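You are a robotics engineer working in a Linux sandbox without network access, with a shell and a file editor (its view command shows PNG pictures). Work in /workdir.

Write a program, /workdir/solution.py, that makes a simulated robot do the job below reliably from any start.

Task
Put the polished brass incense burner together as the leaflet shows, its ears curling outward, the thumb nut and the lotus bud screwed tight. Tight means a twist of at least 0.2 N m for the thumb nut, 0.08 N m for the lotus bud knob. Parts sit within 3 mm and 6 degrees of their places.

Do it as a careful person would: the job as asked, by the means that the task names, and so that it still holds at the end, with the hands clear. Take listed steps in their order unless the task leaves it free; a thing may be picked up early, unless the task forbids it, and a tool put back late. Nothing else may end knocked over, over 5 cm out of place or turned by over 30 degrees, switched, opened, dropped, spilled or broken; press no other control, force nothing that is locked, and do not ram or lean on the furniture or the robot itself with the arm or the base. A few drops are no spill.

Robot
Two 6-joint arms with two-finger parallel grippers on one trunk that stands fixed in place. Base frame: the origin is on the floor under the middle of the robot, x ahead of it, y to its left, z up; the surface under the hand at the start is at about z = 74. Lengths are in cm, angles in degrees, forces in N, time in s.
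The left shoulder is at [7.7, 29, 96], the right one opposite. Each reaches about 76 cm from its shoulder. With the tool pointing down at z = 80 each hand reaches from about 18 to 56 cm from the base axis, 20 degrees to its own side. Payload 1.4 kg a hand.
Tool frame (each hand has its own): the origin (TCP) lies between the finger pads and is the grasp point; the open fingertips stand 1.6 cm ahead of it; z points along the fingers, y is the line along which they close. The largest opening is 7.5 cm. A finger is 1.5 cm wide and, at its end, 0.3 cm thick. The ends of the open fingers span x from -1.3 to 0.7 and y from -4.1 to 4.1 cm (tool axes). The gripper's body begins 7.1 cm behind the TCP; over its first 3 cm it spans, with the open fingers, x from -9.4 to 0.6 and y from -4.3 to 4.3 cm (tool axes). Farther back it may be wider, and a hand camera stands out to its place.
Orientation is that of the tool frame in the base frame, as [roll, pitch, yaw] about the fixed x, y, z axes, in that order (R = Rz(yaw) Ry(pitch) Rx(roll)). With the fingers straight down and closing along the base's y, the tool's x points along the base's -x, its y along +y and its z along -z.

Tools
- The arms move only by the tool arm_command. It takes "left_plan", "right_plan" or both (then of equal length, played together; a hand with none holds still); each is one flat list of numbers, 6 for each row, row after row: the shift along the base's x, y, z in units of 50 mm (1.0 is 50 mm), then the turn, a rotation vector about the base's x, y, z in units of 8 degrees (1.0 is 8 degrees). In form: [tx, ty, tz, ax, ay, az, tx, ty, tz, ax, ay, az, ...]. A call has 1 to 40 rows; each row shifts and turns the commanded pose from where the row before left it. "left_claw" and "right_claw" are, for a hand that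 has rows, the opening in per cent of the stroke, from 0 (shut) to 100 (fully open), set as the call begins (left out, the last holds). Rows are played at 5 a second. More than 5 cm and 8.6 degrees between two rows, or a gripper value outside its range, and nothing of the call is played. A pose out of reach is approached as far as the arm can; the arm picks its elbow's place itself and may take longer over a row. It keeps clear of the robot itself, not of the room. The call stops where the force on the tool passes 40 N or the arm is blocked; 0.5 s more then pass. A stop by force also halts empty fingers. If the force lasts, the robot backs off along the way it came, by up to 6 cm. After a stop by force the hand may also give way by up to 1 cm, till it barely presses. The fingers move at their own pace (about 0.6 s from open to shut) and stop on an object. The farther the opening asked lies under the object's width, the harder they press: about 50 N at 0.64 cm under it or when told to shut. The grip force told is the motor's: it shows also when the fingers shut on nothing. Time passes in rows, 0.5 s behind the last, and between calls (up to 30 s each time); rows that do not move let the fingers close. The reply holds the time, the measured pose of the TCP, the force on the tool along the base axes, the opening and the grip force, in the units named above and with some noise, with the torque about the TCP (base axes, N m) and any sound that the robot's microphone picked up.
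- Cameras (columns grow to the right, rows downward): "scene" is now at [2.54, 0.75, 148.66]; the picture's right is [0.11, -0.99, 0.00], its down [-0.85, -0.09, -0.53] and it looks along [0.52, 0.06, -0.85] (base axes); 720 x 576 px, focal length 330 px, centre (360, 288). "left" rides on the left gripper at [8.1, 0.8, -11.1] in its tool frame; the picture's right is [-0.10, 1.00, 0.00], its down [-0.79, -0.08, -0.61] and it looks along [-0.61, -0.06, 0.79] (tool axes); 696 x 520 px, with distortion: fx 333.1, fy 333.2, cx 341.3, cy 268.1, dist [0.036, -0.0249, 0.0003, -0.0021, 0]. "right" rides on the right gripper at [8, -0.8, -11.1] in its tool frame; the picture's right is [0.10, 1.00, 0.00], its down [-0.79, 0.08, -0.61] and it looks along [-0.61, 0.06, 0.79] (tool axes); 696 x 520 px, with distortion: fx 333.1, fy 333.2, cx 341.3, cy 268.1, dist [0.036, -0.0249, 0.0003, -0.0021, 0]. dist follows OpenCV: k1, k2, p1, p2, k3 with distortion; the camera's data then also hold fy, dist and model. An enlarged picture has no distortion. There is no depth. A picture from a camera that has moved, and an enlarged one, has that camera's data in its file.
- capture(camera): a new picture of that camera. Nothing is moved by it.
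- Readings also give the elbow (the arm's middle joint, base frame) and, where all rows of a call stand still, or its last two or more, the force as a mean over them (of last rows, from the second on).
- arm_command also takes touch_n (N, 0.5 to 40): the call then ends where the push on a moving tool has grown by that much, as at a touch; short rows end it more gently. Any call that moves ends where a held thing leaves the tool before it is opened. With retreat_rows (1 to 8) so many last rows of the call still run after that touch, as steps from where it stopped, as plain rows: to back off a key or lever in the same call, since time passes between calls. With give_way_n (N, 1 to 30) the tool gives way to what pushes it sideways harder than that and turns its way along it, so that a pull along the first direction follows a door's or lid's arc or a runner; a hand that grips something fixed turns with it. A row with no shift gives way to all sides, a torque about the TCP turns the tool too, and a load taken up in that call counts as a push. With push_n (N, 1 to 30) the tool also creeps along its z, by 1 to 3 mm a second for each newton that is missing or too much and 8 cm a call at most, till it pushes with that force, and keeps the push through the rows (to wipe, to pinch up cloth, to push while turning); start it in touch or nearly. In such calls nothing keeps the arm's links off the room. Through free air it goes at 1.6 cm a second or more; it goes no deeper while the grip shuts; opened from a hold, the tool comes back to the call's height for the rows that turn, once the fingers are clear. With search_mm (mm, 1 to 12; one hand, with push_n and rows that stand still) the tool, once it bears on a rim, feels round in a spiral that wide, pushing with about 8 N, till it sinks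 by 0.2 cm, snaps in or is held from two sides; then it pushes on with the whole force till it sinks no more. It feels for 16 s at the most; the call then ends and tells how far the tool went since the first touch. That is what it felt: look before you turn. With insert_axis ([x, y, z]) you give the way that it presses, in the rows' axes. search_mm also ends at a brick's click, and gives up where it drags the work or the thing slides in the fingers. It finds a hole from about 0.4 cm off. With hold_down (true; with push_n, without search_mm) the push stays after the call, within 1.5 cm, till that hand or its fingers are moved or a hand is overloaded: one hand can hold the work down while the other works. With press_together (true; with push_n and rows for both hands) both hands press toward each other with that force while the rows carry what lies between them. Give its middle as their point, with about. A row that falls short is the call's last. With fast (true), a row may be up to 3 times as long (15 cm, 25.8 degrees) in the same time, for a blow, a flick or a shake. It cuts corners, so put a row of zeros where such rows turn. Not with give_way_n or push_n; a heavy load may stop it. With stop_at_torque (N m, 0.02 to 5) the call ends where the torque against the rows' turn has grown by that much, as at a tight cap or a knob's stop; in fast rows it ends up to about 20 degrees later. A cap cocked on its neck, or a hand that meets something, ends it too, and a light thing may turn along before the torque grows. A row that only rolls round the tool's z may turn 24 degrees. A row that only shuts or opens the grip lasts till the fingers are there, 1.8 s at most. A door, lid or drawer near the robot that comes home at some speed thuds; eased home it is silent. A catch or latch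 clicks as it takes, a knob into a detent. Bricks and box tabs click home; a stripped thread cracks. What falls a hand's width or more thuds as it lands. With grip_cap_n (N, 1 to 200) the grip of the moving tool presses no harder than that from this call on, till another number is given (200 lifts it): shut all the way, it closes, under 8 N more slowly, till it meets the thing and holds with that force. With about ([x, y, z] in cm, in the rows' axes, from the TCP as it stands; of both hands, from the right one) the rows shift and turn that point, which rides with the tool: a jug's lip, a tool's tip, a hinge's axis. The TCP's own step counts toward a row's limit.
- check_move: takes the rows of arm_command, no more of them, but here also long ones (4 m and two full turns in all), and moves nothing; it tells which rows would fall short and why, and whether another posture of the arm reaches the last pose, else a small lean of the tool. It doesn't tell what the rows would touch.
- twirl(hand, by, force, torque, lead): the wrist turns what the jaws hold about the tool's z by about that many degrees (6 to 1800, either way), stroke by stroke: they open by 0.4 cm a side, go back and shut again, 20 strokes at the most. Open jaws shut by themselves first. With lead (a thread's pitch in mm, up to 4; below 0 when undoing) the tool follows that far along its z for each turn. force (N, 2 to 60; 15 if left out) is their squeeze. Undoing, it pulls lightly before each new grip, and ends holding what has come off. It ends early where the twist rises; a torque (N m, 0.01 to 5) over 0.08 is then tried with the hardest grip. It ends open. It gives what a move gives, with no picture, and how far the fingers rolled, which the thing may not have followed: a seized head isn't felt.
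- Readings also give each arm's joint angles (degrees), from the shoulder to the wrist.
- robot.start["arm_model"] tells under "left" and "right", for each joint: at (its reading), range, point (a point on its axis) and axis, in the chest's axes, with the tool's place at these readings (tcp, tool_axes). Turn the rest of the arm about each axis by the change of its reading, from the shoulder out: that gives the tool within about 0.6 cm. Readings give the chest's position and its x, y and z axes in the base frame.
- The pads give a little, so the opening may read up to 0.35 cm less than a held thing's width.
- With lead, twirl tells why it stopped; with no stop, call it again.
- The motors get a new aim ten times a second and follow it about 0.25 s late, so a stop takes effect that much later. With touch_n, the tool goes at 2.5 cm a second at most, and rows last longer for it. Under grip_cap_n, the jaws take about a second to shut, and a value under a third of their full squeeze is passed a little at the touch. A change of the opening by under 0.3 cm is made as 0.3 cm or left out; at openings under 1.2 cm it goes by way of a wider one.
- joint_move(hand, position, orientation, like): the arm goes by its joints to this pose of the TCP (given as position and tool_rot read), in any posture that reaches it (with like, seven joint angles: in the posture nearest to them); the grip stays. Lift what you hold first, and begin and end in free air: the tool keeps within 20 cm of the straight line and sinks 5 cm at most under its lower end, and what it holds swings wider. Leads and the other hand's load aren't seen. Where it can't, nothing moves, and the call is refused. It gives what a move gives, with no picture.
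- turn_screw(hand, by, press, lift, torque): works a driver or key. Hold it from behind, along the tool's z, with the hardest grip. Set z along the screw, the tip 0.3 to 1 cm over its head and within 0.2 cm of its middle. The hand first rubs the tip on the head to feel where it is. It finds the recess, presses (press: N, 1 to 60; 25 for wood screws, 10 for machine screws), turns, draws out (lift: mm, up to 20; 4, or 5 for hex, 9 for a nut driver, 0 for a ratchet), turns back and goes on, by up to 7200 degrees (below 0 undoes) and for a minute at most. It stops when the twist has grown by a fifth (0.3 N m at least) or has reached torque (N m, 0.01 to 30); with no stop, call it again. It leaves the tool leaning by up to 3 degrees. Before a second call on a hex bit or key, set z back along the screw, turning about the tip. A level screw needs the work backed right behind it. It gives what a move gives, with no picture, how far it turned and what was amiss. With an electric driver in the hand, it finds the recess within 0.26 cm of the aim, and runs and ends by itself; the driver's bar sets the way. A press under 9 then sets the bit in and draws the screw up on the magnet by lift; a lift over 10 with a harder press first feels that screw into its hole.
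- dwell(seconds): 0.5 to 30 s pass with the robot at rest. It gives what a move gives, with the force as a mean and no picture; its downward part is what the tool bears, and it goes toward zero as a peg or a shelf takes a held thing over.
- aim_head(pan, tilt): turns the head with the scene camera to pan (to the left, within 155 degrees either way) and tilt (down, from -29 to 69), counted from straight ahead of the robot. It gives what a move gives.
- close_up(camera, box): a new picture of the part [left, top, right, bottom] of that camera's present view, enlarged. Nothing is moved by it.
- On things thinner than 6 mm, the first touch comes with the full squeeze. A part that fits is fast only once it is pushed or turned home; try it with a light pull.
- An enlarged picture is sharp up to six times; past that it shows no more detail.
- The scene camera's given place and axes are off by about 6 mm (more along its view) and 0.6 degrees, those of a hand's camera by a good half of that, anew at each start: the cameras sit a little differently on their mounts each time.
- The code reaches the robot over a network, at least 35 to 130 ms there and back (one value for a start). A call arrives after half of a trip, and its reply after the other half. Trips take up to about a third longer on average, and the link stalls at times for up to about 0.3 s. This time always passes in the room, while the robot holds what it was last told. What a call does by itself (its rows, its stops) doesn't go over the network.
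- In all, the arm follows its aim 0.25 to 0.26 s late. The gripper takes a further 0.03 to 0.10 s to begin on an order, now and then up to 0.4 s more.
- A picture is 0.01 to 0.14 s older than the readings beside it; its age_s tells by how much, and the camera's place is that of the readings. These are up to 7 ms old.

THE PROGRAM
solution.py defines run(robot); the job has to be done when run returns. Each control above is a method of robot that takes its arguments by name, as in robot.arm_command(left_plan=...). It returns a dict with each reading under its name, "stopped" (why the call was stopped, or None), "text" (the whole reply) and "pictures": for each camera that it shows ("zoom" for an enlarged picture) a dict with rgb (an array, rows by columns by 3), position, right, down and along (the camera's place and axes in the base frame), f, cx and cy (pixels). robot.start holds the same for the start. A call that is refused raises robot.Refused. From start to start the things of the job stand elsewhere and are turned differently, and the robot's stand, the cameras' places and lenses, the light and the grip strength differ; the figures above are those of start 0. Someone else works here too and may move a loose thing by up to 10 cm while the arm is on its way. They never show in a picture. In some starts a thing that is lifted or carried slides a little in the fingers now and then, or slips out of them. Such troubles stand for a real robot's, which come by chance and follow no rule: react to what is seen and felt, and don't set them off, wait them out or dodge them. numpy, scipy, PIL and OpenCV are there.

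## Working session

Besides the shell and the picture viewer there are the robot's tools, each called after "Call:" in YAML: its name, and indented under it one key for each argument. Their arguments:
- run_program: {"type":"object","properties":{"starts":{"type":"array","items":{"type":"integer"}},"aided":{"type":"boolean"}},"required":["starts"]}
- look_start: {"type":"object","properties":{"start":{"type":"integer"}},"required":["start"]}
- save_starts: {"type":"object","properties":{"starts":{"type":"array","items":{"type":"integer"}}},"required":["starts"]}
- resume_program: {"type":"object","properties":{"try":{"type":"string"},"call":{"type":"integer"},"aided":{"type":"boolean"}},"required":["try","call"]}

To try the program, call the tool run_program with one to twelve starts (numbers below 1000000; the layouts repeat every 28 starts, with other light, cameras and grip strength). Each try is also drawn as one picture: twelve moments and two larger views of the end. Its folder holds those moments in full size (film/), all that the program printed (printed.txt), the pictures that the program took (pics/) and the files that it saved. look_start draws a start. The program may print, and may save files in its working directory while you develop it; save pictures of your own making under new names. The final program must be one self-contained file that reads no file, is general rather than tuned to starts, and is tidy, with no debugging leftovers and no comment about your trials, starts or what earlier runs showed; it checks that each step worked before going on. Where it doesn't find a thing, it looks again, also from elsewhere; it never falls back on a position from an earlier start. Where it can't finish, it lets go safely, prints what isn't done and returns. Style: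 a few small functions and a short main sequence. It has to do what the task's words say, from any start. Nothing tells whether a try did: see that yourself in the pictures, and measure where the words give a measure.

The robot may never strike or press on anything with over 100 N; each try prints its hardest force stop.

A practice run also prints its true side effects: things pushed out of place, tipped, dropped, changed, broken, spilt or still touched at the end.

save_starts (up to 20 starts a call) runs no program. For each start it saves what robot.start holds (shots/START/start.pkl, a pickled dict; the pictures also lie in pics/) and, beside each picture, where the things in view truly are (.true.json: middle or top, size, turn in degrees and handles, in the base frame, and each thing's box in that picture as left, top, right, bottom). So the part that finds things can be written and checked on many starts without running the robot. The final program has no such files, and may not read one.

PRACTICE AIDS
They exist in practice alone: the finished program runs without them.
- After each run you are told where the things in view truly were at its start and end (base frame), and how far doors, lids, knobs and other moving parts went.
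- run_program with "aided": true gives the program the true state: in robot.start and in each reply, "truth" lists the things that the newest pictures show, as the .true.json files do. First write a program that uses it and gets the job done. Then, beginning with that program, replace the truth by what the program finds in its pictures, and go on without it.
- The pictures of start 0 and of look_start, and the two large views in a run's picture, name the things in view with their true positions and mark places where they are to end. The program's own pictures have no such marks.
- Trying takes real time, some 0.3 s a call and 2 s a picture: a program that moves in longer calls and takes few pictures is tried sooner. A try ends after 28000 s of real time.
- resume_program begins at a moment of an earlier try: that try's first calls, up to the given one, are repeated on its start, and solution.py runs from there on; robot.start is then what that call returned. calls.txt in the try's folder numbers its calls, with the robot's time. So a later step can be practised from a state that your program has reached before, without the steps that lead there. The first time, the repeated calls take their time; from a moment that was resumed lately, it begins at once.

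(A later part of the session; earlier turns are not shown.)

```bash
cd /workdir && wc -l src/*.py tools/*.py && cat src/a_geo.py src/b_vis.py
```

```text
   48 src/a_geo.py
  190 src/b_vis.py
   99 src/c_parts.py
   65 src/c_z_find.py
  195 src/d_arm.py
  296 src/e_job.py
   53 src/x_dbg.py
   13 tools/build.py
   27 tools/dv.py
   36 tools/f3.py
   15 tools/mont.py
   40 tools/shape.py
   20 tools/tfind.py
 1097 total
"""Puts the brass incense burner together with two soft arms and their cameras.

Every part is known by its shape. Its pose comes from matching the shape's edges to pictures, first of the head camera
and then of the hand cameras, which also tell where the hands truly are. Lengths are in cm, poses are 4 x 4 matrices.
"""
import cv2
import numpy as np
from scipy.spatial import cKDTree
from scipy.spatial.transform import Rotation as Rot

X, Y, Z = np.eye(3)
DOWN = np.diag([-1.0, 1.0, -1.0])


def pose(place=(0, 0, 0), rotation=np.eye(3)):
    T = np.eye(4)
    T[:3, :3], T[:3, 3] = rotation, place
    return T


def turn(axis, degrees):
    return Rot.from_rotvec(unit(axis) * np.radians(degrees)).as_matrix()


def unit(v):
    return v / (np.linalg.norm(v, axis=-1, keepdims=True) + 1e-12)


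def apply(T, points):
    return np.asarray(points, float) @ T[:3, :3].T + T[:3, 3]


def nudged(T, step):
    """T shifted by step[:3] and turned about its own origin by the rotation vector step[3:] (radians)."""
    return pose(T[:3, 3] + step[:3], Rot.from_rotvec(step[3:]).as_matrix() @ T[:3, :3])


def difference(A, B):
    """The step that takes pose A to pose B."""
    return np.r_[B[:3, 3] - A[:3, 3], Rot.from_matrix(B[:3, :3] @ A[:3, :3].T).as_rotvec()]


def raised(T, height):
    return pose(height * Z) @ T


inv = np.linalg.inv
norm = np.linalg.norm


# Shapes and pictures

def lathe(profile, n=48):
    a = np.arange(n) * 2 * np.pi / n
    return np.array([np.c_[r * np.cos(a), r * np.sin(a), np.full(n, z)] for r, z in profile])


def capped(rings):
    rings = np.array(rings, float)
    return np.array([rings[0] * 0 + rings[0].mean(0), *rings, rings[-1] * 0 + rings[-1].mean(0)])


def box(x, y, z0, z1, at=0.0):
    return capped([[(at + i * x / 2, j * y / 2, z) for i, j in ((1, 1), (-1, 1), (-1, -1), (1, -1))] for z in (z0, z1)])


class Mesh:
    """A shape made of stacks of rings, with its edges and a cloud of points on its surface."""

    def __init__(self, *stacks):
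        faces, edges = [], []
        for P in stacks:
            Q = np.roll(P, -1, 1)
            N = unit(np.cross(Q[1:] - P[:-1], P[1:] - Q[:-1]))
            faces += [np.stack(t, 2).reshape(-1, 3, 3) for t in ((P[:-1], Q[:-1], Q[1:]), (P[:-1], Q[1:], P[1:]))]
            edges += [np.stack(e, 2).reshape(-1, 4, 3) for e in
                      ((P[1:-1], Q[1:-1], N[:-1], N[1:]), (P[:-1], P[1:], np.roll(N, 1, 1), N))]
        self.faces, self.edges = np.concatenate(faces), np.concatenate(edges)
        self.sharp = (self.edges[:, 2] * self.edges[:, 3]).sum(1) < 0.8
        points = np.linspace(self.edges[:, 0], self.edges[:, 1], 12).reshape(-1, 3)
        self.cloud = points[np.unique(np.round(points / 0.8), axis=0, return_index=True)[1]]
        self.middle, self.size = (points.min(0) + points.max(0)) / 2, np.ptp(points, axis=0).max()


class Body:
    def __init__(self, mesh, T=None):
        self.mesh, self.T = mesh, T

    def cloud(self):
        return apply(self.T, self.mesh.cloud)

    def middle(self):
        return apply(self.T, self.mesh.middle)


class View:
    """A picture without distortion and the pose T of its camera."""

    def __init__(self, picture):
        U, _, V = np.linalg.svd(np.array([picture[k] for k in ("right", "down", "along")], float).T)
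        self.read = self.T = pose(picture["position"], U @ V)
        self.f, self.centre = picture["f"], np.array([picture["cx"], picture["cy"]]) - 0.5
        self.rgb = np.asarray(picture["rgb"]).astype(np.float32)
        self.size = np.array(self.rgb.shape[1::-1])
        r, g, b = cv2.split(cv2.GaussianBlur(self.rgb, (0, 0), 1.0) + 14)
        self.features = np.dstack([np.sqrt(r + g + b) / 12, 1.3 * (g - b) / (g + b), 1.3 * (r - g) / (r + g)])
        self.maps = {}

    def pixels(self, points):
        return self.centre + self.f * ((points - self.T[:3, 3]) @ self.T[:3, :2]) / self.depth(points)[..., None]

    def depth(self, points):
        return np.maximum((points - self.T[:3, 3]) @ self.T[:3, 2], 0.5)

    def at_height(self, pixel, z):
        ray = self.T[:3, :3] @ np.r_[(pixel - self.centre) / self.f, 1]
        return self.T[:3, 3] + ray * (z - self.T[2, 3]) / ray[2]

    def normals(self, points, directions):
        d = unit(self.pixels(points + 0.01 * directions) - self.pixels(points))
        return np.c_[-d[:, 1], d[:, 0]]

    def unhidden(self, points, faces):
        """Which points lie in the picture and behind none of the triangles."""
        uv, t, z = self.pixels(points), self.pixels(faces), self.depth(faces)
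        seen = ((uv > 4) & (uv < self.size - 5)).all(1)
        e1, e2 = t[:, 1] - t[:, 0], t[:, 2] - t[:, 0]
        area = e1[:, 0] * e2[:, 1] - e1[:, 1] * e2[:, 0]
        front = (area < -1e-3) & (z.min(1) > 1)
        t, z, e1, e2, area = t[front], z[front], e1[front], e2[front], area[front]
        low, high, u, v = t.min(1), t.max(1), uv[:, :1], uv[:, 1:]
        i, j = np.nonzero((u >= low[:, 0]) & (u <= high[:, 0]) & (v >= low[:, 1]) & (v <= high[:, 1]))
        d = uv[i] - t[j, 0]
        a = (d[:, 0] * e2[j, 1] - d[:, 1] * e2[j, 0]) / area[j]
        b = (e1[j, 0] * d[:, 1] - e1[j, 1] * d[:, 0]) / area[j]
        nearness = (1 - a - b) / z[j, 0] + a / z[j, 1] + b / z[j, 2]
        seen[i[(a > -1e-3) & (b > -1e-3) & (a + b < 1.001) & (nearness * (self.depth(points)[i] - 0.3) > 1)]] = False
        return seen

    def edge_maps(self, shrink):
        """Edge strength in eight directions, in the picture shrunk by that factor."""
        if shrink not in self.maps:
            small = cv2.resize(self.features, None, fx=1 / shrink, fy=1 / shrink, interpolation=cv2.INTER_AREA)
            gy, gx = np.gradient(small, axis=(0, 1))
            s = [norm(gx * np.cos(a) + gy * np.sin(a), axis=2) for a in np.arange(8) * np.pi / 8]
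            s = np.array([cv2.GaussianBlur((e / (e + 0.05)).astype(np.float32), (0, 0), 0.7) for e in s])
            self.maps[shrink] = np.pad(s - 0.7 * np.roll(s, 4, 0), ((0, 0), (64, 64), (64, 64)))
        return self.maps[shrink]


def visible(view, body, others, count=600):
    """Points along those edges of the body that the view should show, and their directions, in the body's frame."""
    a, b, n1, n2 = body.mesh.edges.transpose(1, 0, 2)
    ray = apply(inv(body.T), view.T[:3, 3]) - a
    front1, front2 = (ray * n1).sum(1) > 0, (ray * n2).sum(1) > 0
    drawn = (front1 != front2) | (body.mesh.sharp & front1)
    a, b = a[drawn], b[drawn]
    length = norm(view.pixels(apply(body.T, a)) - view.pixels(apply(body.T, b)), axis=1)
    total = np.cumsum(length)
    at = np.arange(1, total[-1], max(3.0, total[-1] / count))
    i = np.searchsorted(total, at)
    points = b[i] + (a - b)[i] * ((total[i] - at) / length[i])[:, None]
    faces = np.concatenate([apply(o.T, o.mesh.faces) for o in {body, *others}])
    seen = view.unhidden(apply(body.T, points), faces)
    return points[seen], unit(b - a)[i][seen]


def nearest_edges(view, body, points, directions, reach):
    """For each point: its pixel, its normal, and the offset and strength of the likeliest edge within reach pixels."""
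    world = apply(body.T, points)
    uv, n = view.pixels(world), view.normals(world, directions @ body.T[:3, :3].T)
    t = np.arange(-int(reach) - 3, int(reach) + 4)
    line, along = uv[:, None] + t[:, None] * n[:, None], 1.5 * n[:, None, ::-1] * [1, -1]
    f = sum(cv2.remap(view.features, np.float32(line + k * along), None, cv2.INTER_LINEAR, borderMode=cv2.BORDER_REPLICATE)
            for k in (-1, 0, 1)) / 3
    s = norm(f[:, 2:] - f[:, :-2], axis=2)
    s, t = s / (s + 0.08), t[2:-2]
    a, b, c = s[:, :-2], s[:, 1:-1], s[:, 2:]
    merit = b * ((b >= a) & (b > c)) * np.exp(-(t / reach) ** 2)
    i, k = np.arange(len(s)), merit.argmax(1)
    a, b, c = a[i, k], b[i, k], c[i, k]
    offset = t[k] + np.clip(0.5 * (c - a) / (2 * b - a - c + 1e-9), -0.5, 0.5)
    return uv, n, offset, np.where(merit[i, k] > 0, np.clip((b - 0.15) / 0.45, 0, 1), 0)


def doubt(across, up, tilt, yaw):
    return np.r_[across, across, up, np.radians([tilt, tilt, yaw])]


def fit(views, bodies, loose, others=(), reaches=(16, 8, 4, 2.5)):
    """Moves the loose bodies and views, given as {thing: doubt}, till the bodies' edges match the pictures.
    Gives for each body the share of its visible edges that the pictures show."""
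    index = {thing: slice(6 * i, 6 * i + 6) for i, thing in enumerate(loose)}
    first = [thing.T for thing in loose]
    prior = np.concatenate(list(loose.values())) ** -2.0
    for reach in reaches:
        pairs = [(view, body, *visible(view, body, [*bodies, *others])) for view in views for body in bodies]
        for _ in range(4):
            H, g = np.diag(prior), prior * np.concatenate([difference(thing.T, T) for thing, T in zip(loose, first)])
            shown = {body: [np.zeros(3)] for body in bodies}
            for view, body, points, directions in (p for p in pairs if len(p[2]) > 3):
                uv, n, offset, strength = nearest_edges(view, body, points, directions, reach)
                world = apply(body.T, points)
                G = np.c_[view.f * n, -((uv - view.centre) * n).sum(1)] @ view.T[:3, :3].T / view.depth(world)[:, None]
                J = np.zeros((len(world), len(g)))
                for thing, sign in ((body, 1), (view, -1)):
                    if thing in index:
                        J[:, index[thing]] = sign * np.c_[G, np.cross(world - thing.T[:3, 3], G)]
                weight = strength / (reach ** 2 + (2.5 * offset) ** 2)
                H, g = H + J.T @ (J * weight[:, None]), g + J.T @ (weight * offset)
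                shown[body].append(strength * (np.abs(offset) < 1.5))
            step = np.linalg.solve(H, g)
            for thing in loose:
                thing.T = nudged(thing.T, step[index[thing]])
    return [np.concatenate(shown[body]).mean() for body in bodies]


def best_shift(view, bodies, others, radius):
    """How well the bodies' edges match at best when they are shifted across the view by up to radius cm, and that shift."""
    scale = view.f / view.depth(bodies[0].middle())
    shrink = max(1, round(scale * radius / 40 + 0.5), round(scale * bodies[0].mesh.size / 130))
    edges = [(body, *visible(view, body, [*bodies, *others], 200)) for body in bodies]
    world = np.concatenate([apply(body.T, points) for body, points, _ in edges])
    if len(world) < 10:
        return 0.0, np.zeros(3)
    n = view.normals(world, np.concatenate([directions @ body.T[:3, :3].T for body, _, directions in edges]))
    bins = np.round(np.arctan2(n[:, 1], n[:, 0]) * 8 / np.pi).astype(int) % 8
    maps, r = view.edge_maps(shrink), int(scale * radius / shrink) + 1
    corners = ((view.pixels(world) + 0.5) / shrink).astype(int) + 64 - r
    score = sum(maps[b, v:v + 2 * r + 1, u:u + 2 * r + 1] for b, (u, v) in zip(bins, corners)) / (len(bins) + 10)
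    v, u = np.unravel_index(score.argmax(), score.shape)
    return float(score.max()), view.T[:3, :2] @ [u - r, v - r] * shrink / scale


def likeliest(view, body, poses, others, radius):
    """The poses, each shifted to where the body's edges match best, the likeliest first."""
    matches = [(*best_shift(view, [Body(body.mesh, T)], others, radius), T) for T in poses]
    return [pose(shift) @ T for _, shift, T in sorted(matches, key=lambda match: -match[0])]
```

```bash
cd /workdir && cat src/c_parts.py src/c_z_find.py
```

```text
# The parts. Each one's frame has its origin in the middle of its foot and z upward, as it sits in the burner.

TABLE = 74.0
PAD = 0.7  # how far ahead of the TCP the fingers hold


def mouth(x, y, z, at=0.0):
    return box(x, y, z, z + 0.005, at)[1:]


def stud(r, z0, z1):
    return lathe([(0, z0), (r, z0), (r, z1 - 0.1), (r - 0.08, z1), (0, z1)], 16)


def turned(profile):
    return lathe([(0, profile[0][1]), *profile, (0, profile[-1][1])])


def spun(T, angles):
    """T turned about its own z by each of the angles."""
    return [T @ pose(rotation=turn(Z, angle)) for angle in angles]


def grasps(pads, lean):
    """Tool poses that close along the y of one of the pads' frames, from above or leaning by up to so many degrees."""
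    return np.array([T @ pose(rotation=turn(Y, angle) @ DOWN) @ pose(-PAD * Z)
                     for T in pads for angle in np.arange(-lean, lean + 1, 5)])


def resting(mesh, rotation, yaws):
    """Poses in which the shape, turned so, rests on z = 0 with its middle over the origin."""
    points = mesh.faces.reshape(-1, 3) @ rotation.T
    T = pose(-np.r_[(rotation @ mesh.middle)[:2], points[:, 2].min()], rotation)
    return [pose(rotation=turn(Z, yaw)) @ T for yaw in yaws]


class Part(Body):
    """weight: N. width: across the grip. seats: its poses in the plinth's frame. entry: how far above its seat it meets
    the burner. rests: its poses on the table, by kind, the handiest first. thread: pitch (mm) and twist (N m)."""

    def __init__(self, name, mesh, weight, width, holds, seats, entry, rests, thread=None):
        super().__init__(mesh)
        self.name, self.shape, self.weight, self.width, self.grasps = name, mesh, weight, width, holds
        self.seats, self.entry, self.thread = seats, entry, thread
        self.rests = [(mesh, resting(mesh, rotation, yaws)) for rotation, yaws in rests]
        self.patch = {'plinth':11,'bowl':10.5,'lid':9.5,'stem':5,'thumb nut':3,'lotus bud':3}.get(name,2.5)
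        if 'ear' in name: self.rests[0]=(EAR_IN_HOLDER,self.rests[0][1])


ROUND, HALF, ANY = range(0, 360, 15), range(0, 180, 15), [0]
UP, OVER = np.eye(3), turn(Y, 180)
EAR_OUTLINE = [((-0.72, 2.0), (0.72, 2.0)), ((-0.72, 3.55), (0.79, 3.36)), ((0.0, 5.6), (1.38, 4.92)),
               ((1.72, 7.1), (2.25, 5.5)), ((2.74, 6.9), (2.77, 5.24)), ((3.11, 6.52), (3.24, 5.64))]
EAR = [capped([[(a, 0.3, b), (c, 0.3, d), (c, -0.3, d), (a, -0.3, b)] for (c, d), (a, b) in EAR_OUTLINE]), box(1.0, 0.6, 0, 2.0)]
HOLDER = box(2.55, 2.3, 0, 1.78)
EAR_IN_HOLDER = Mesh(*EAR, apply(pose(rotation=turn(Y, -3)), HOLDER))
FINGER = np.array([[(x1, y1, z), (x0, y1, z), (x0, y0, z), (x1, y0, z)] for z, x0, x1, y0, y1 in (
    (-5.7, -9.0, 0.52, 0.37, 2.6), (-3.27, -4.82, 0.55, 0.2, 1.6), (-1.57, -3.12, 0.62, 0.06, 0.78),
    (-0.07, -1.91, 0.56, 0, 0.5), (1.45, -0.58, 0.54, 0, 0.27))])


def fingers(gap):
    finger = FINGER + gap / 2 * Y
    return [capped(finger), capped(finger[:, ::-1] * [1, -1, 1])]


def burner():
    """The parts, in the order of the leaflet."""
    plinth = Mesh(box(14, 9.95, 0, 1.13), box(11.57, 7.8, 1.13, 2), box(1.14, 0.64, 2, 7.95), stud(0.29, 7.95, 10.05))
    stem = Mesh(turned([(2.7, 0), (2.7, 0.4), (1.73, 1.5), (1.73, 2.68), (1.34, 2.9), (1.34, 3.5), (2.1, 3.72), (2.1, 4)]),
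                mouth(1.27, 0.77, 4))
    bowl = Mesh(turned([(2.2, 0), (3.68, 0.5), (4.61, 1.08), (5.25, 1.75), (5.72, 2.35), (5.9, 2.95), (5.85, 3.55), (5.58, 4.15),
                        (4.97, 4.73), (4.68, 5.15), (4.76, 6.6), (4.37, 6.6), (4.37, 5.5), (5.2, 4.1), (5.45, 3.1), (5, 2), (3.9, 1.2),
                        (1.28, 0.9), (1.28, 1.5)]), mouth(1.27, 0.77, 1.5),
                *[box(1.9, 1.2, 2.65, 4.72, x) for x in (-6.55, 6.55)], *[mouth(1.2, 0.76, 4.72, x) for x in (-6.75, 6.75)])
    nut = Mesh(turned([(0.82, 0), (0.82, 1.42), (1.41, 1.42), (1.41, 2.9), (0.8, 2.98)]))
    lid = Mesh(turned([(4.2, 0), (4.2, 0.7), (4.9, 0.7), (4.9, 0.95), (4.37, 1.07), (4.21, 1.7), (4.05, 2.1), (3.78, 2.4),
                       (3.14, 2.7), (2.31, 3.0), (1.56, 3.3), (1.29, 3.4), (1.29, 4.73)]), stud(0.26, 4.73, 5.7))
    bud = Mesh(turned([(1.07, 0), (1.07, 0.24), (0.85, 0.74), (1.08, 1.1), (1.29, 1.4), (1.35, 2), (1.32, 2.3), (1.19, 2.6),
                       (0.95, 3), (0.55, 3.5), (0.02, 4)]))
    ear_pads = spun(pose([1.3, 0, 5.35], turn(Y, -20)), (90, 270))
    rim_pads = [T for around in spun(pose(), ROUND) for T in spun(around @ pose([0, 4.5, 6.3]), (0, 180))]
    parts = [
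        Part("plinth", plinth, 14, 1.2, grasps(spun(pose(5.5 * Z), (90, 270)), 35), [], 0, [(UP, HALF)]),
        Part("stem", stem, 3.6, 4.2, grasps(spun(pose(3.75 * Z), ROUND), 135), spun(pose(2 * Z), (0, 180)), 8.05,
             [(UP, HALF), (turn(Y, 81), ROUND), (OVER, ANY)]),
        Part("bowl", bowl, 9, 0.5, grasps(rim_pads, 50), spun(pose(6 * Z), (0, 180)), 4.05, [(UP, HALF), *[(turn(turn(Z, a) @ X, 18), HALF) for a in range(0, 360, 60)]]),
        Part("thumb nut", nut, 1, 2.8, grasps(spun(pose(2.5 * Z), ROUND), 180), spun(pose(8.05 * Z), ROUND), 2.0,
             [(UP, ANY), (turn(Y, 90), ROUND), (OVER, ANY)], (1.0, 0.35)),
        *[Part(name, Mesh(*EAR), 0.5, 4.3, grasps(ear_pads, 135), [T @ pose([6.75, 0, 2.72]) for T in spun(pose(), (0, 180))], 2.0,
               [(turn(Y, 3), ROUND), (turn(X, 90), ROUND), (turn(X, -90), ROUND)]) for name in ("first ear", "second ear")],
        Part("lid", lid, 3.3, 2.6, grasps(spun(pose(4.45 * Z), ROUND), 45), spun(pose(5.9 * Z), ROUND), 0.7, [(UP, ANY)]),
        Part("lotus bud", bud, 1.1, 2.7, grasps(spun(pose(1.95 * Z), ROUND), 135), spun(pose(4.73 * Z), ROUND), 1.0,
             [(UP, ANY), (turn(Y, 82), ROUND)], (0.8, 0.15))]
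    for part, k in zip(parts[1:], (0, 0, 0, 2, 2, 2, 6)):
        part.base = parts[k]
    return parts


# Finding the parts from the head

def brass(view):
    """1 where the picture shows brass over the table."""
    hue, saturation, value = cv2.split(cv2.cvtColor(cv2.GaussianBlur(view.rgb, (0, 0), 1.0), cv2.COLOR_RGB2HSV))
    table = np.zeros(hue.shape, np.float32)
    corners = np.array([(19, -60, TABLE), (74, -60, TABLE), (74, 65, TABLE), (19, 65, TABLE)])
    cv2.fillConvexPoly(table, np.int32(view.pixels(corners)), 1)
    return table * ((hue > 26) & (hue < 68) & (saturation > 0.35) & (value > 45))


def silhouette(view, body, margin=0.0):
    mask = np.zeros(view.size[::-1], np.uint8)
    for face in np.int32(view.pixels(apply(body.T, body.mesh.faces)) + 0.5):
        cv2.fillConvexPoly(mask, face, 1)
    width = 2 * round(margin * view.f / view.depth(body.middle())) + 1
    return cv2.dilate(mask, np.ones((width, width), np.uint8)) > 0


def brass_spots(view, mask, size):
    """The pixels round which the mask looks most like a lone patch of that size."""
    width = size * view.f / view.depth(np.array([50, 0, TABLE]))
    near, around = (cv2.GaussianBlur(mask, (0, 0), k * width) for k in (0.3, 0.6))
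    merit, spots = np.where(near > 0.1, 2 + near - (1.6 if size < 4 else 0.6) * around, 0).astype(np.float32), []
    while merit.max() > 0 and len(spots) < 2 + 25 / size:
        spots.append(cv2.minMaxLoc(merit)[3])
        cv2.circle(merit, spots[-1], int(max(0.6 * width, 40)), 0, -1)
    return np.array(spots)


def match(view, mask, mesh, T):
    """Fits the shape, starting from T and resting on the table. Gives a score, the shape and its pose."""
    body = Body(mesh, T)
    for reaches in ((8, 5), (4, 3, 2)):
        middle = body.middle()
        height = middle[2] - body.cloud()[:, 2].min() + TABLE + 0.4
        body.T = pose(view.at_height(view.pixels(middle), height) - middle) @ body.T
        shown, = fit([view], [body], {body: doubt(1, 0.3, 4, 20)}, (), reaches)
    inside = mask[silhouette(view, body)]
    beyond = mask[silhouette(view, body, 0.8) & ~silhouette(view, body, 0.2)].sum() / (inside.sum() + 1)
    return shown - min(beyond, 1) / 2 - (inside.sum() <= 0.03 * len(inside)), mesh, body.T


def find(view, mask, part):
    """Sets the part's pose to the best match among the brass patches, or to None."""
    matches, spots = [(0.5, part.shape, None)], brass_spots(view, mask, part.patch)
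    for mesh, rests in part.rests:
        height = apply(rests[0], mesh.middle)[2]
        poses = [pose(view.at_height(spot, TABLE + 0.4 + height) - height * Z) @ T for spot in spots for T in rests]
        matches += [match(view, mask, mesh, T) for T in likeliest(view, Body(mesh), poses, (), 1.5 + 0.3 * mesh.size)[:4]]
        score, part.mesh, part.T = max(matches, key=lambda m: m[0])
        part.dbg = sorted([m[0] for m in matches])[::-1]
        if score > 0.75 and part.shape.size > 5:
            break


def find_all(view, parts, fixed):
    mask = brass(view)
    for part in [*fixed, *sorted(parts, key=lambda p: -p.patch)]:
        if part in parts:
            find(view, mask, part)
        if part.T is not None:
            mask[silhouette(view, part, 0.4)] = 0
```

```bash
cd /workdir && cat src/d_arm.py
```

```text
# The arms

STIFFNESS = np.array([80, 80, 80, 10, 10, 10])  # N m a radian
PLAY = np.radians([0.3, 0.8, 0.65, 0.6, 0.5, 0.5])  # how far friction lets each joint rest from its aim
LIMITS = np.radians([[-130, -80, 12, -70, -85, -116], [130, 110, 158, 101, 85, 116]])
FADE = np.array([2.3, -2.0, 1.75, -1.5, 1.25, -1.0, 0.8, -0.55, 0.3, 0])
PALM = Mesh(box(10, 8.6, -11, -7.1, -4.4), box(7, 7, -20, -11, -4.4), box(4, 4.6, -14, -9.7, 8.4), box(6, 3, -13, -10, 3.5))


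class Trouble(Exception):
    """A step that didn't work."""


class Linkage:
    """An arm's geometry. Its angles (radians): heading, shoulder, elbow, wrist pitch, wrist yaw and roll."""

    def __init__(self, start, side):
        model = start["arm_model"][side]
        p, axis = np.array(model["point"]) + start["chest position"], np.array(model["axis"][6])
        hub = p[6] + axis * ((p[5] - p[6]) @ axis)
        tool = pose(np.add(model["tcp"], start["chest position"]), np.transpose(model["tool_axes"]))
        self.base, self.hub = np.r_[p[0, :2], p[1, 2]], apply(inv(tool), hub)
        self.lengths = norm(np.diff([self.base, p[1], p[3], p[4], hub], axis=0), axis=1)

    def tool(self, q):
        T = pose(self.base)
        for axis, angle, link in zip((Z, Y, Y, Y, X, Z), q, (*np.array([X, Z, Z, Z]) * self.lengths[:, None], 0 * Z, -self.hub)):
            T = T @ pose(rotation=turn(axis, np.degrees(angle))) @ pose(link)
        return T

    def angles(self, T):
        """The angles for one pose or for a stack of them."""
        offset, upper, fore, wrist = self.lengths
        x, y, z = np.moveaxis(T[..., :3, :3] @ self.hub + T[..., :3, 3] - self.base, -1, 0)
        heading = np.arctan2(y, x)
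        facing = Rot.from_rotvec(heading[..., None] * Z).inv() * Rot.from_matrix(T[..., :3, :3])
        pitch, yaw, roll = np.moveaxis(facing.as_euler("YXZ"), -1, 0)
        pitch = pitch % (2 * np.pi)
        r, z = np.hypot(x, y) - offset - wrist * np.sin(pitch), z - wrist * np.cos(pitch)
        elbow = np.arccos(np.clip((r * r + z * z - upper ** 2 - fore ** 2) / (2 * upper * fore), -1, 1))
        shoulder = np.arctan2(r, z) - np.arctan2(fore * np.sin(elbow), upper + fore * np.cos(elbow))
        return np.stack([heading, shoulder, elbow, pitch - shoulder - elbow, yaw, roll], -1)

    def jacobian(self, q):
        T = self.tool(q)
        return np.array([difference(T, self.tool(q + 1e-4 * e)) / 1e-4 for e in np.eye(6)]).T


class Hand(Linkage):
    """An arm with its gripper and camera. Poses given to it and by it are true ones, as the cameras see them."""

    def __init__(self, robot, side):
        super().__init__(robot.start, side)
        self.robot, self.side, self.lens = robot, side, robot.start["pictures"][side]
        self.note(robot.start)
        self.mount = self.given_mount = inv(self.read) @ View(self.lens).read
        self.aim, self.droop, self.error = self.angles(self.read), np.zeros(6), np.zeros(6)
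        self.held, self.grasp, self.load = None, None, 0.0

    def note(self, reply):
        self.read = pose(reply[self.side + "_position"],
                         Rot.from_euler("xyz", reply[self.side + "_tool_rot"], degrees=True).as_matrix())
        self.gap, self.reply = reply[self.side + "_finger_gap"], reply

    def facing(self, T):
        return Rot.from_rotvec(self.angles(T)[..., :1] * Z)

    def offset(self, T, read, sign):
        """T moved by the error of the readings, which turns with the arm's heading."""
        shift, twist = (self.facing(read).apply(sign * e) for e in np.split(self.error, 2))
        T = T.copy()
        T[..., :3, 3] += shift
        T[..., :3, :3] = Rot.from_rotvec(twist).as_matrix() @ T[..., :3, :3]
        return T

    def pose(self):
        return self.offset(self.read, self.read, 1)

    def joints(self, T):
        """The joint readings at which the tool is truly at T."""
        return self.angles(self.offset(T, self.offset(T, self.offset(T, T, -1), -1), -1))

    def ease(self, T):
        """How far the poses are from the arm's limits, from the table and from its own base; 1 is ample."""
        q = np.stack([self.angles(T), self.joints(T)])
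        room = np.degrees(np.minimum(q - LIMITS[0] - np.radians([0, 0, 12, 0, 0, 0]), LIMITS[1] - q)).min((0, -1))
        corners = T[..., :3, :] @ np.array([(-9.4, y, -7.1, 1) for y in (-4.3, 4.3)] + [(10.4, y, -9.7, 1) for y in (-2.3, 2.3)]).T
        away = norm(corners[..., :2, :] - self.base[:2, None], axis=-2).min(-1)
        return np.min([room / 12, corners[..., 2, :].min(-1) - TABLE - 0.2, (away - 14) / 4], axis=0)

    def cloud(self, gap):
        """Points on the gripper and on what it holds, in the tool's frame."""
        load = [apply(inv(self.grasp), self.held.shape.cloud)] if self.held else []
        return np.concatenate([Mesh(*fingers(gap)).cloud, PALM.cloud, *load])

    def aim_for(self, T):
        """The joint aims that bring the tool to T under its load."""
        q = self.joints(T)
        lever = T[:3, :3] @ apply(inv(self.grasp), self.held.shape.middle) if self.held else 0 * Z
        torque = self.jacobian(q).T @ np.r_[Z, np.cross(lever, Z)] * self.load / 100
        return np.clip(q + self.droop + torque / STIFFNESS, *LIMITS)

    def shake(self, q):
        """A step of every joint through its friction, signed so that the tool stays nearly still."""
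        steps = PLAY * (np.indices([2] * 6).reshape(6, -1).T * 2 - 1)[32:]
        return steps[norm(steps @ self.jacobian(q)[:3].T, axis=1).argmin()]

    def call(self, control, **arguments):
        try:
            self.note(getattr(self.robot, control)(**arguments))
        except self.robot.Refused as refusal:
            raise Trouble(f"the {self.side} arm refused a move ({refusal})")

    def play(self, aims, **options):
        """Plays joint aims, one a row."""
        for first in range(0, len(aims), 40):
            batch = np.clip(aims[first:first + 40], *LIMITS)
            tools = [self.tool(q) for q in (self.aim, *batch)]
            rows = np.array([difference(A, B) for A, B in zip(tools, tools[1:])]) / np.repeat([5, np.radians(8)], 3)
            self.call("arm_command", **{self.side + "_plan": rows.ravel().tolist()}, **options)
            self.aim = batch[-1]
            dbg_reply(self)  # dbg
            if self.reply["stopped"]:
                self.aim = self.angles(self.read)
                raise Trouble(f"the {self.side} arm was stopped ({self.reply['stopped']})")

    def paced(self, poses, step):
        """Joint aims along the poses that start and end gently, at most step cm apart."""
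        aims = np.array([self.aim, *map(self.aim_for, poses)])
        tools = [self.tool(q) for q in aims]
        moves = np.array([difference(A, B) for A, B in zip(tools, tools[1:])])
        way = np.cumsum(np.r_[0, np.maximum(norm(moves[:, :3], axis=1) / step, np.degrees(norm(moves[:, 3:], axis=1)) / 7) + 1e-6])
        count = int(way[-1]) + 4
        speed = np.minimum(1, np.minimum(np.arange(1, count + 1), np.arange(count, 0, -1)) / 3)
        return np.array([np.interp(np.cumsum(speed) / speed.sum() * way[-1], way, q) for q in aims.T]).T

    def move(self, poses, step=2.5, free=True):
        """Goes along the poses and shakes the joints loose at the last. In free air, what is left is learnt as droop."""
        aims = self.paced(poses, step)
        self.play([*aims, *(aims[-1] + FADE[:, None] * self.shake(aims[-1]))])
        if free:
            self.droop += self.joints(poses[-1]) - self.angles(self.read)

    def line(self, T):
        start = self.pose()
        return [nudged(start, t * difference(start, T)) for t in (0.25, 0.5, 0.75, 1)]

    def reach(self, T, within=0.1, step=1.5):
        for _ in range(3):
            self.move(self.line(T), step)
            miss = difference(self.pose(), T)
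            if norm(miss * np.repeat([1, 8], 3)) < within:
                break

    def grip(self, gap):
        self.play([self.aim] * 5, **{self.side + "_claw": float(np.clip(gap / 0.075, 0, 100))})

    def picture(self, points, margin):
        """An enlarged picture that holds the points, with margin cm round them."""
        local = apply(inv(self.pose() @ self.mount), points)
        size, f = np.array(self.lens["rgb"].shape[1::-1]), self.lens["f"]
        uv = np.clip(f * local[:, :2] / np.maximum(local[:, 2:], 3) + [self.lens["cx"], self.lens["cy"]], 0, size)
        half = size * np.clip(((np.ptp(uv, axis=0) / 2 + margin * f / local[:, 2].mean()) / size).max(), 1 / 12, 0.5)
        middle = np.clip((uv.min(0) + uv.max(0)) / 2, half, size - half)
        view = View(self.robot.close_up(camera=self.side, box=np.r_[middle - half, middle + half].astype(int).tolist())["pictures"]["zoom"])
        self.read = view.read @ inv(self.given_mount)
        view.T = self.pose() @ self.mount
        view.fingers = Fingers(view, self)
        return view

    def learn(self, view):
        """Takes the error of the readings from a view whose true pose has been found."""
        self.error = self.facing(self.read).inv().apply(difference(self.read, view.fingers.T).reshape(2, 3)).ravel()

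    def calibrate(self):
        """Finds where the camera sits on the gripper, from its picture of the open fingers."""
        view = self.picture(apply(self.pose(), [(0, -3, -1), (0, 3, 1)]), 2.5)
        body = Body(view.fingers.mesh)
        body.T = likeliest(view, body, [pose(d * view.T[:3, 2]) @ self.pose() for d in np.arange(-1, 1.1, 0.25)], (), 1.2)[0]
        if fit([view], [body], {body: doubt(0.3, 0.3, 0.3, 0.3)}, (), (8, 5, 3))[0] > 0.6:
            self.mount = inv(body.T) @ view.T
        dbg('calibrate', self.side, (inv(self.pose()) @ body.T)[:3, 3])  # dbg


class Fingers:
    """A hand's fingers, which ride with the camera of a view."""

    def __init__(self, view, hand):
        self.view, self.mesh, self.mount = view, Mesh(*fingers(hand.gap)), hand.mount

    @property
    def T(self):
        return self.view.T @ inv(self.mount)
```

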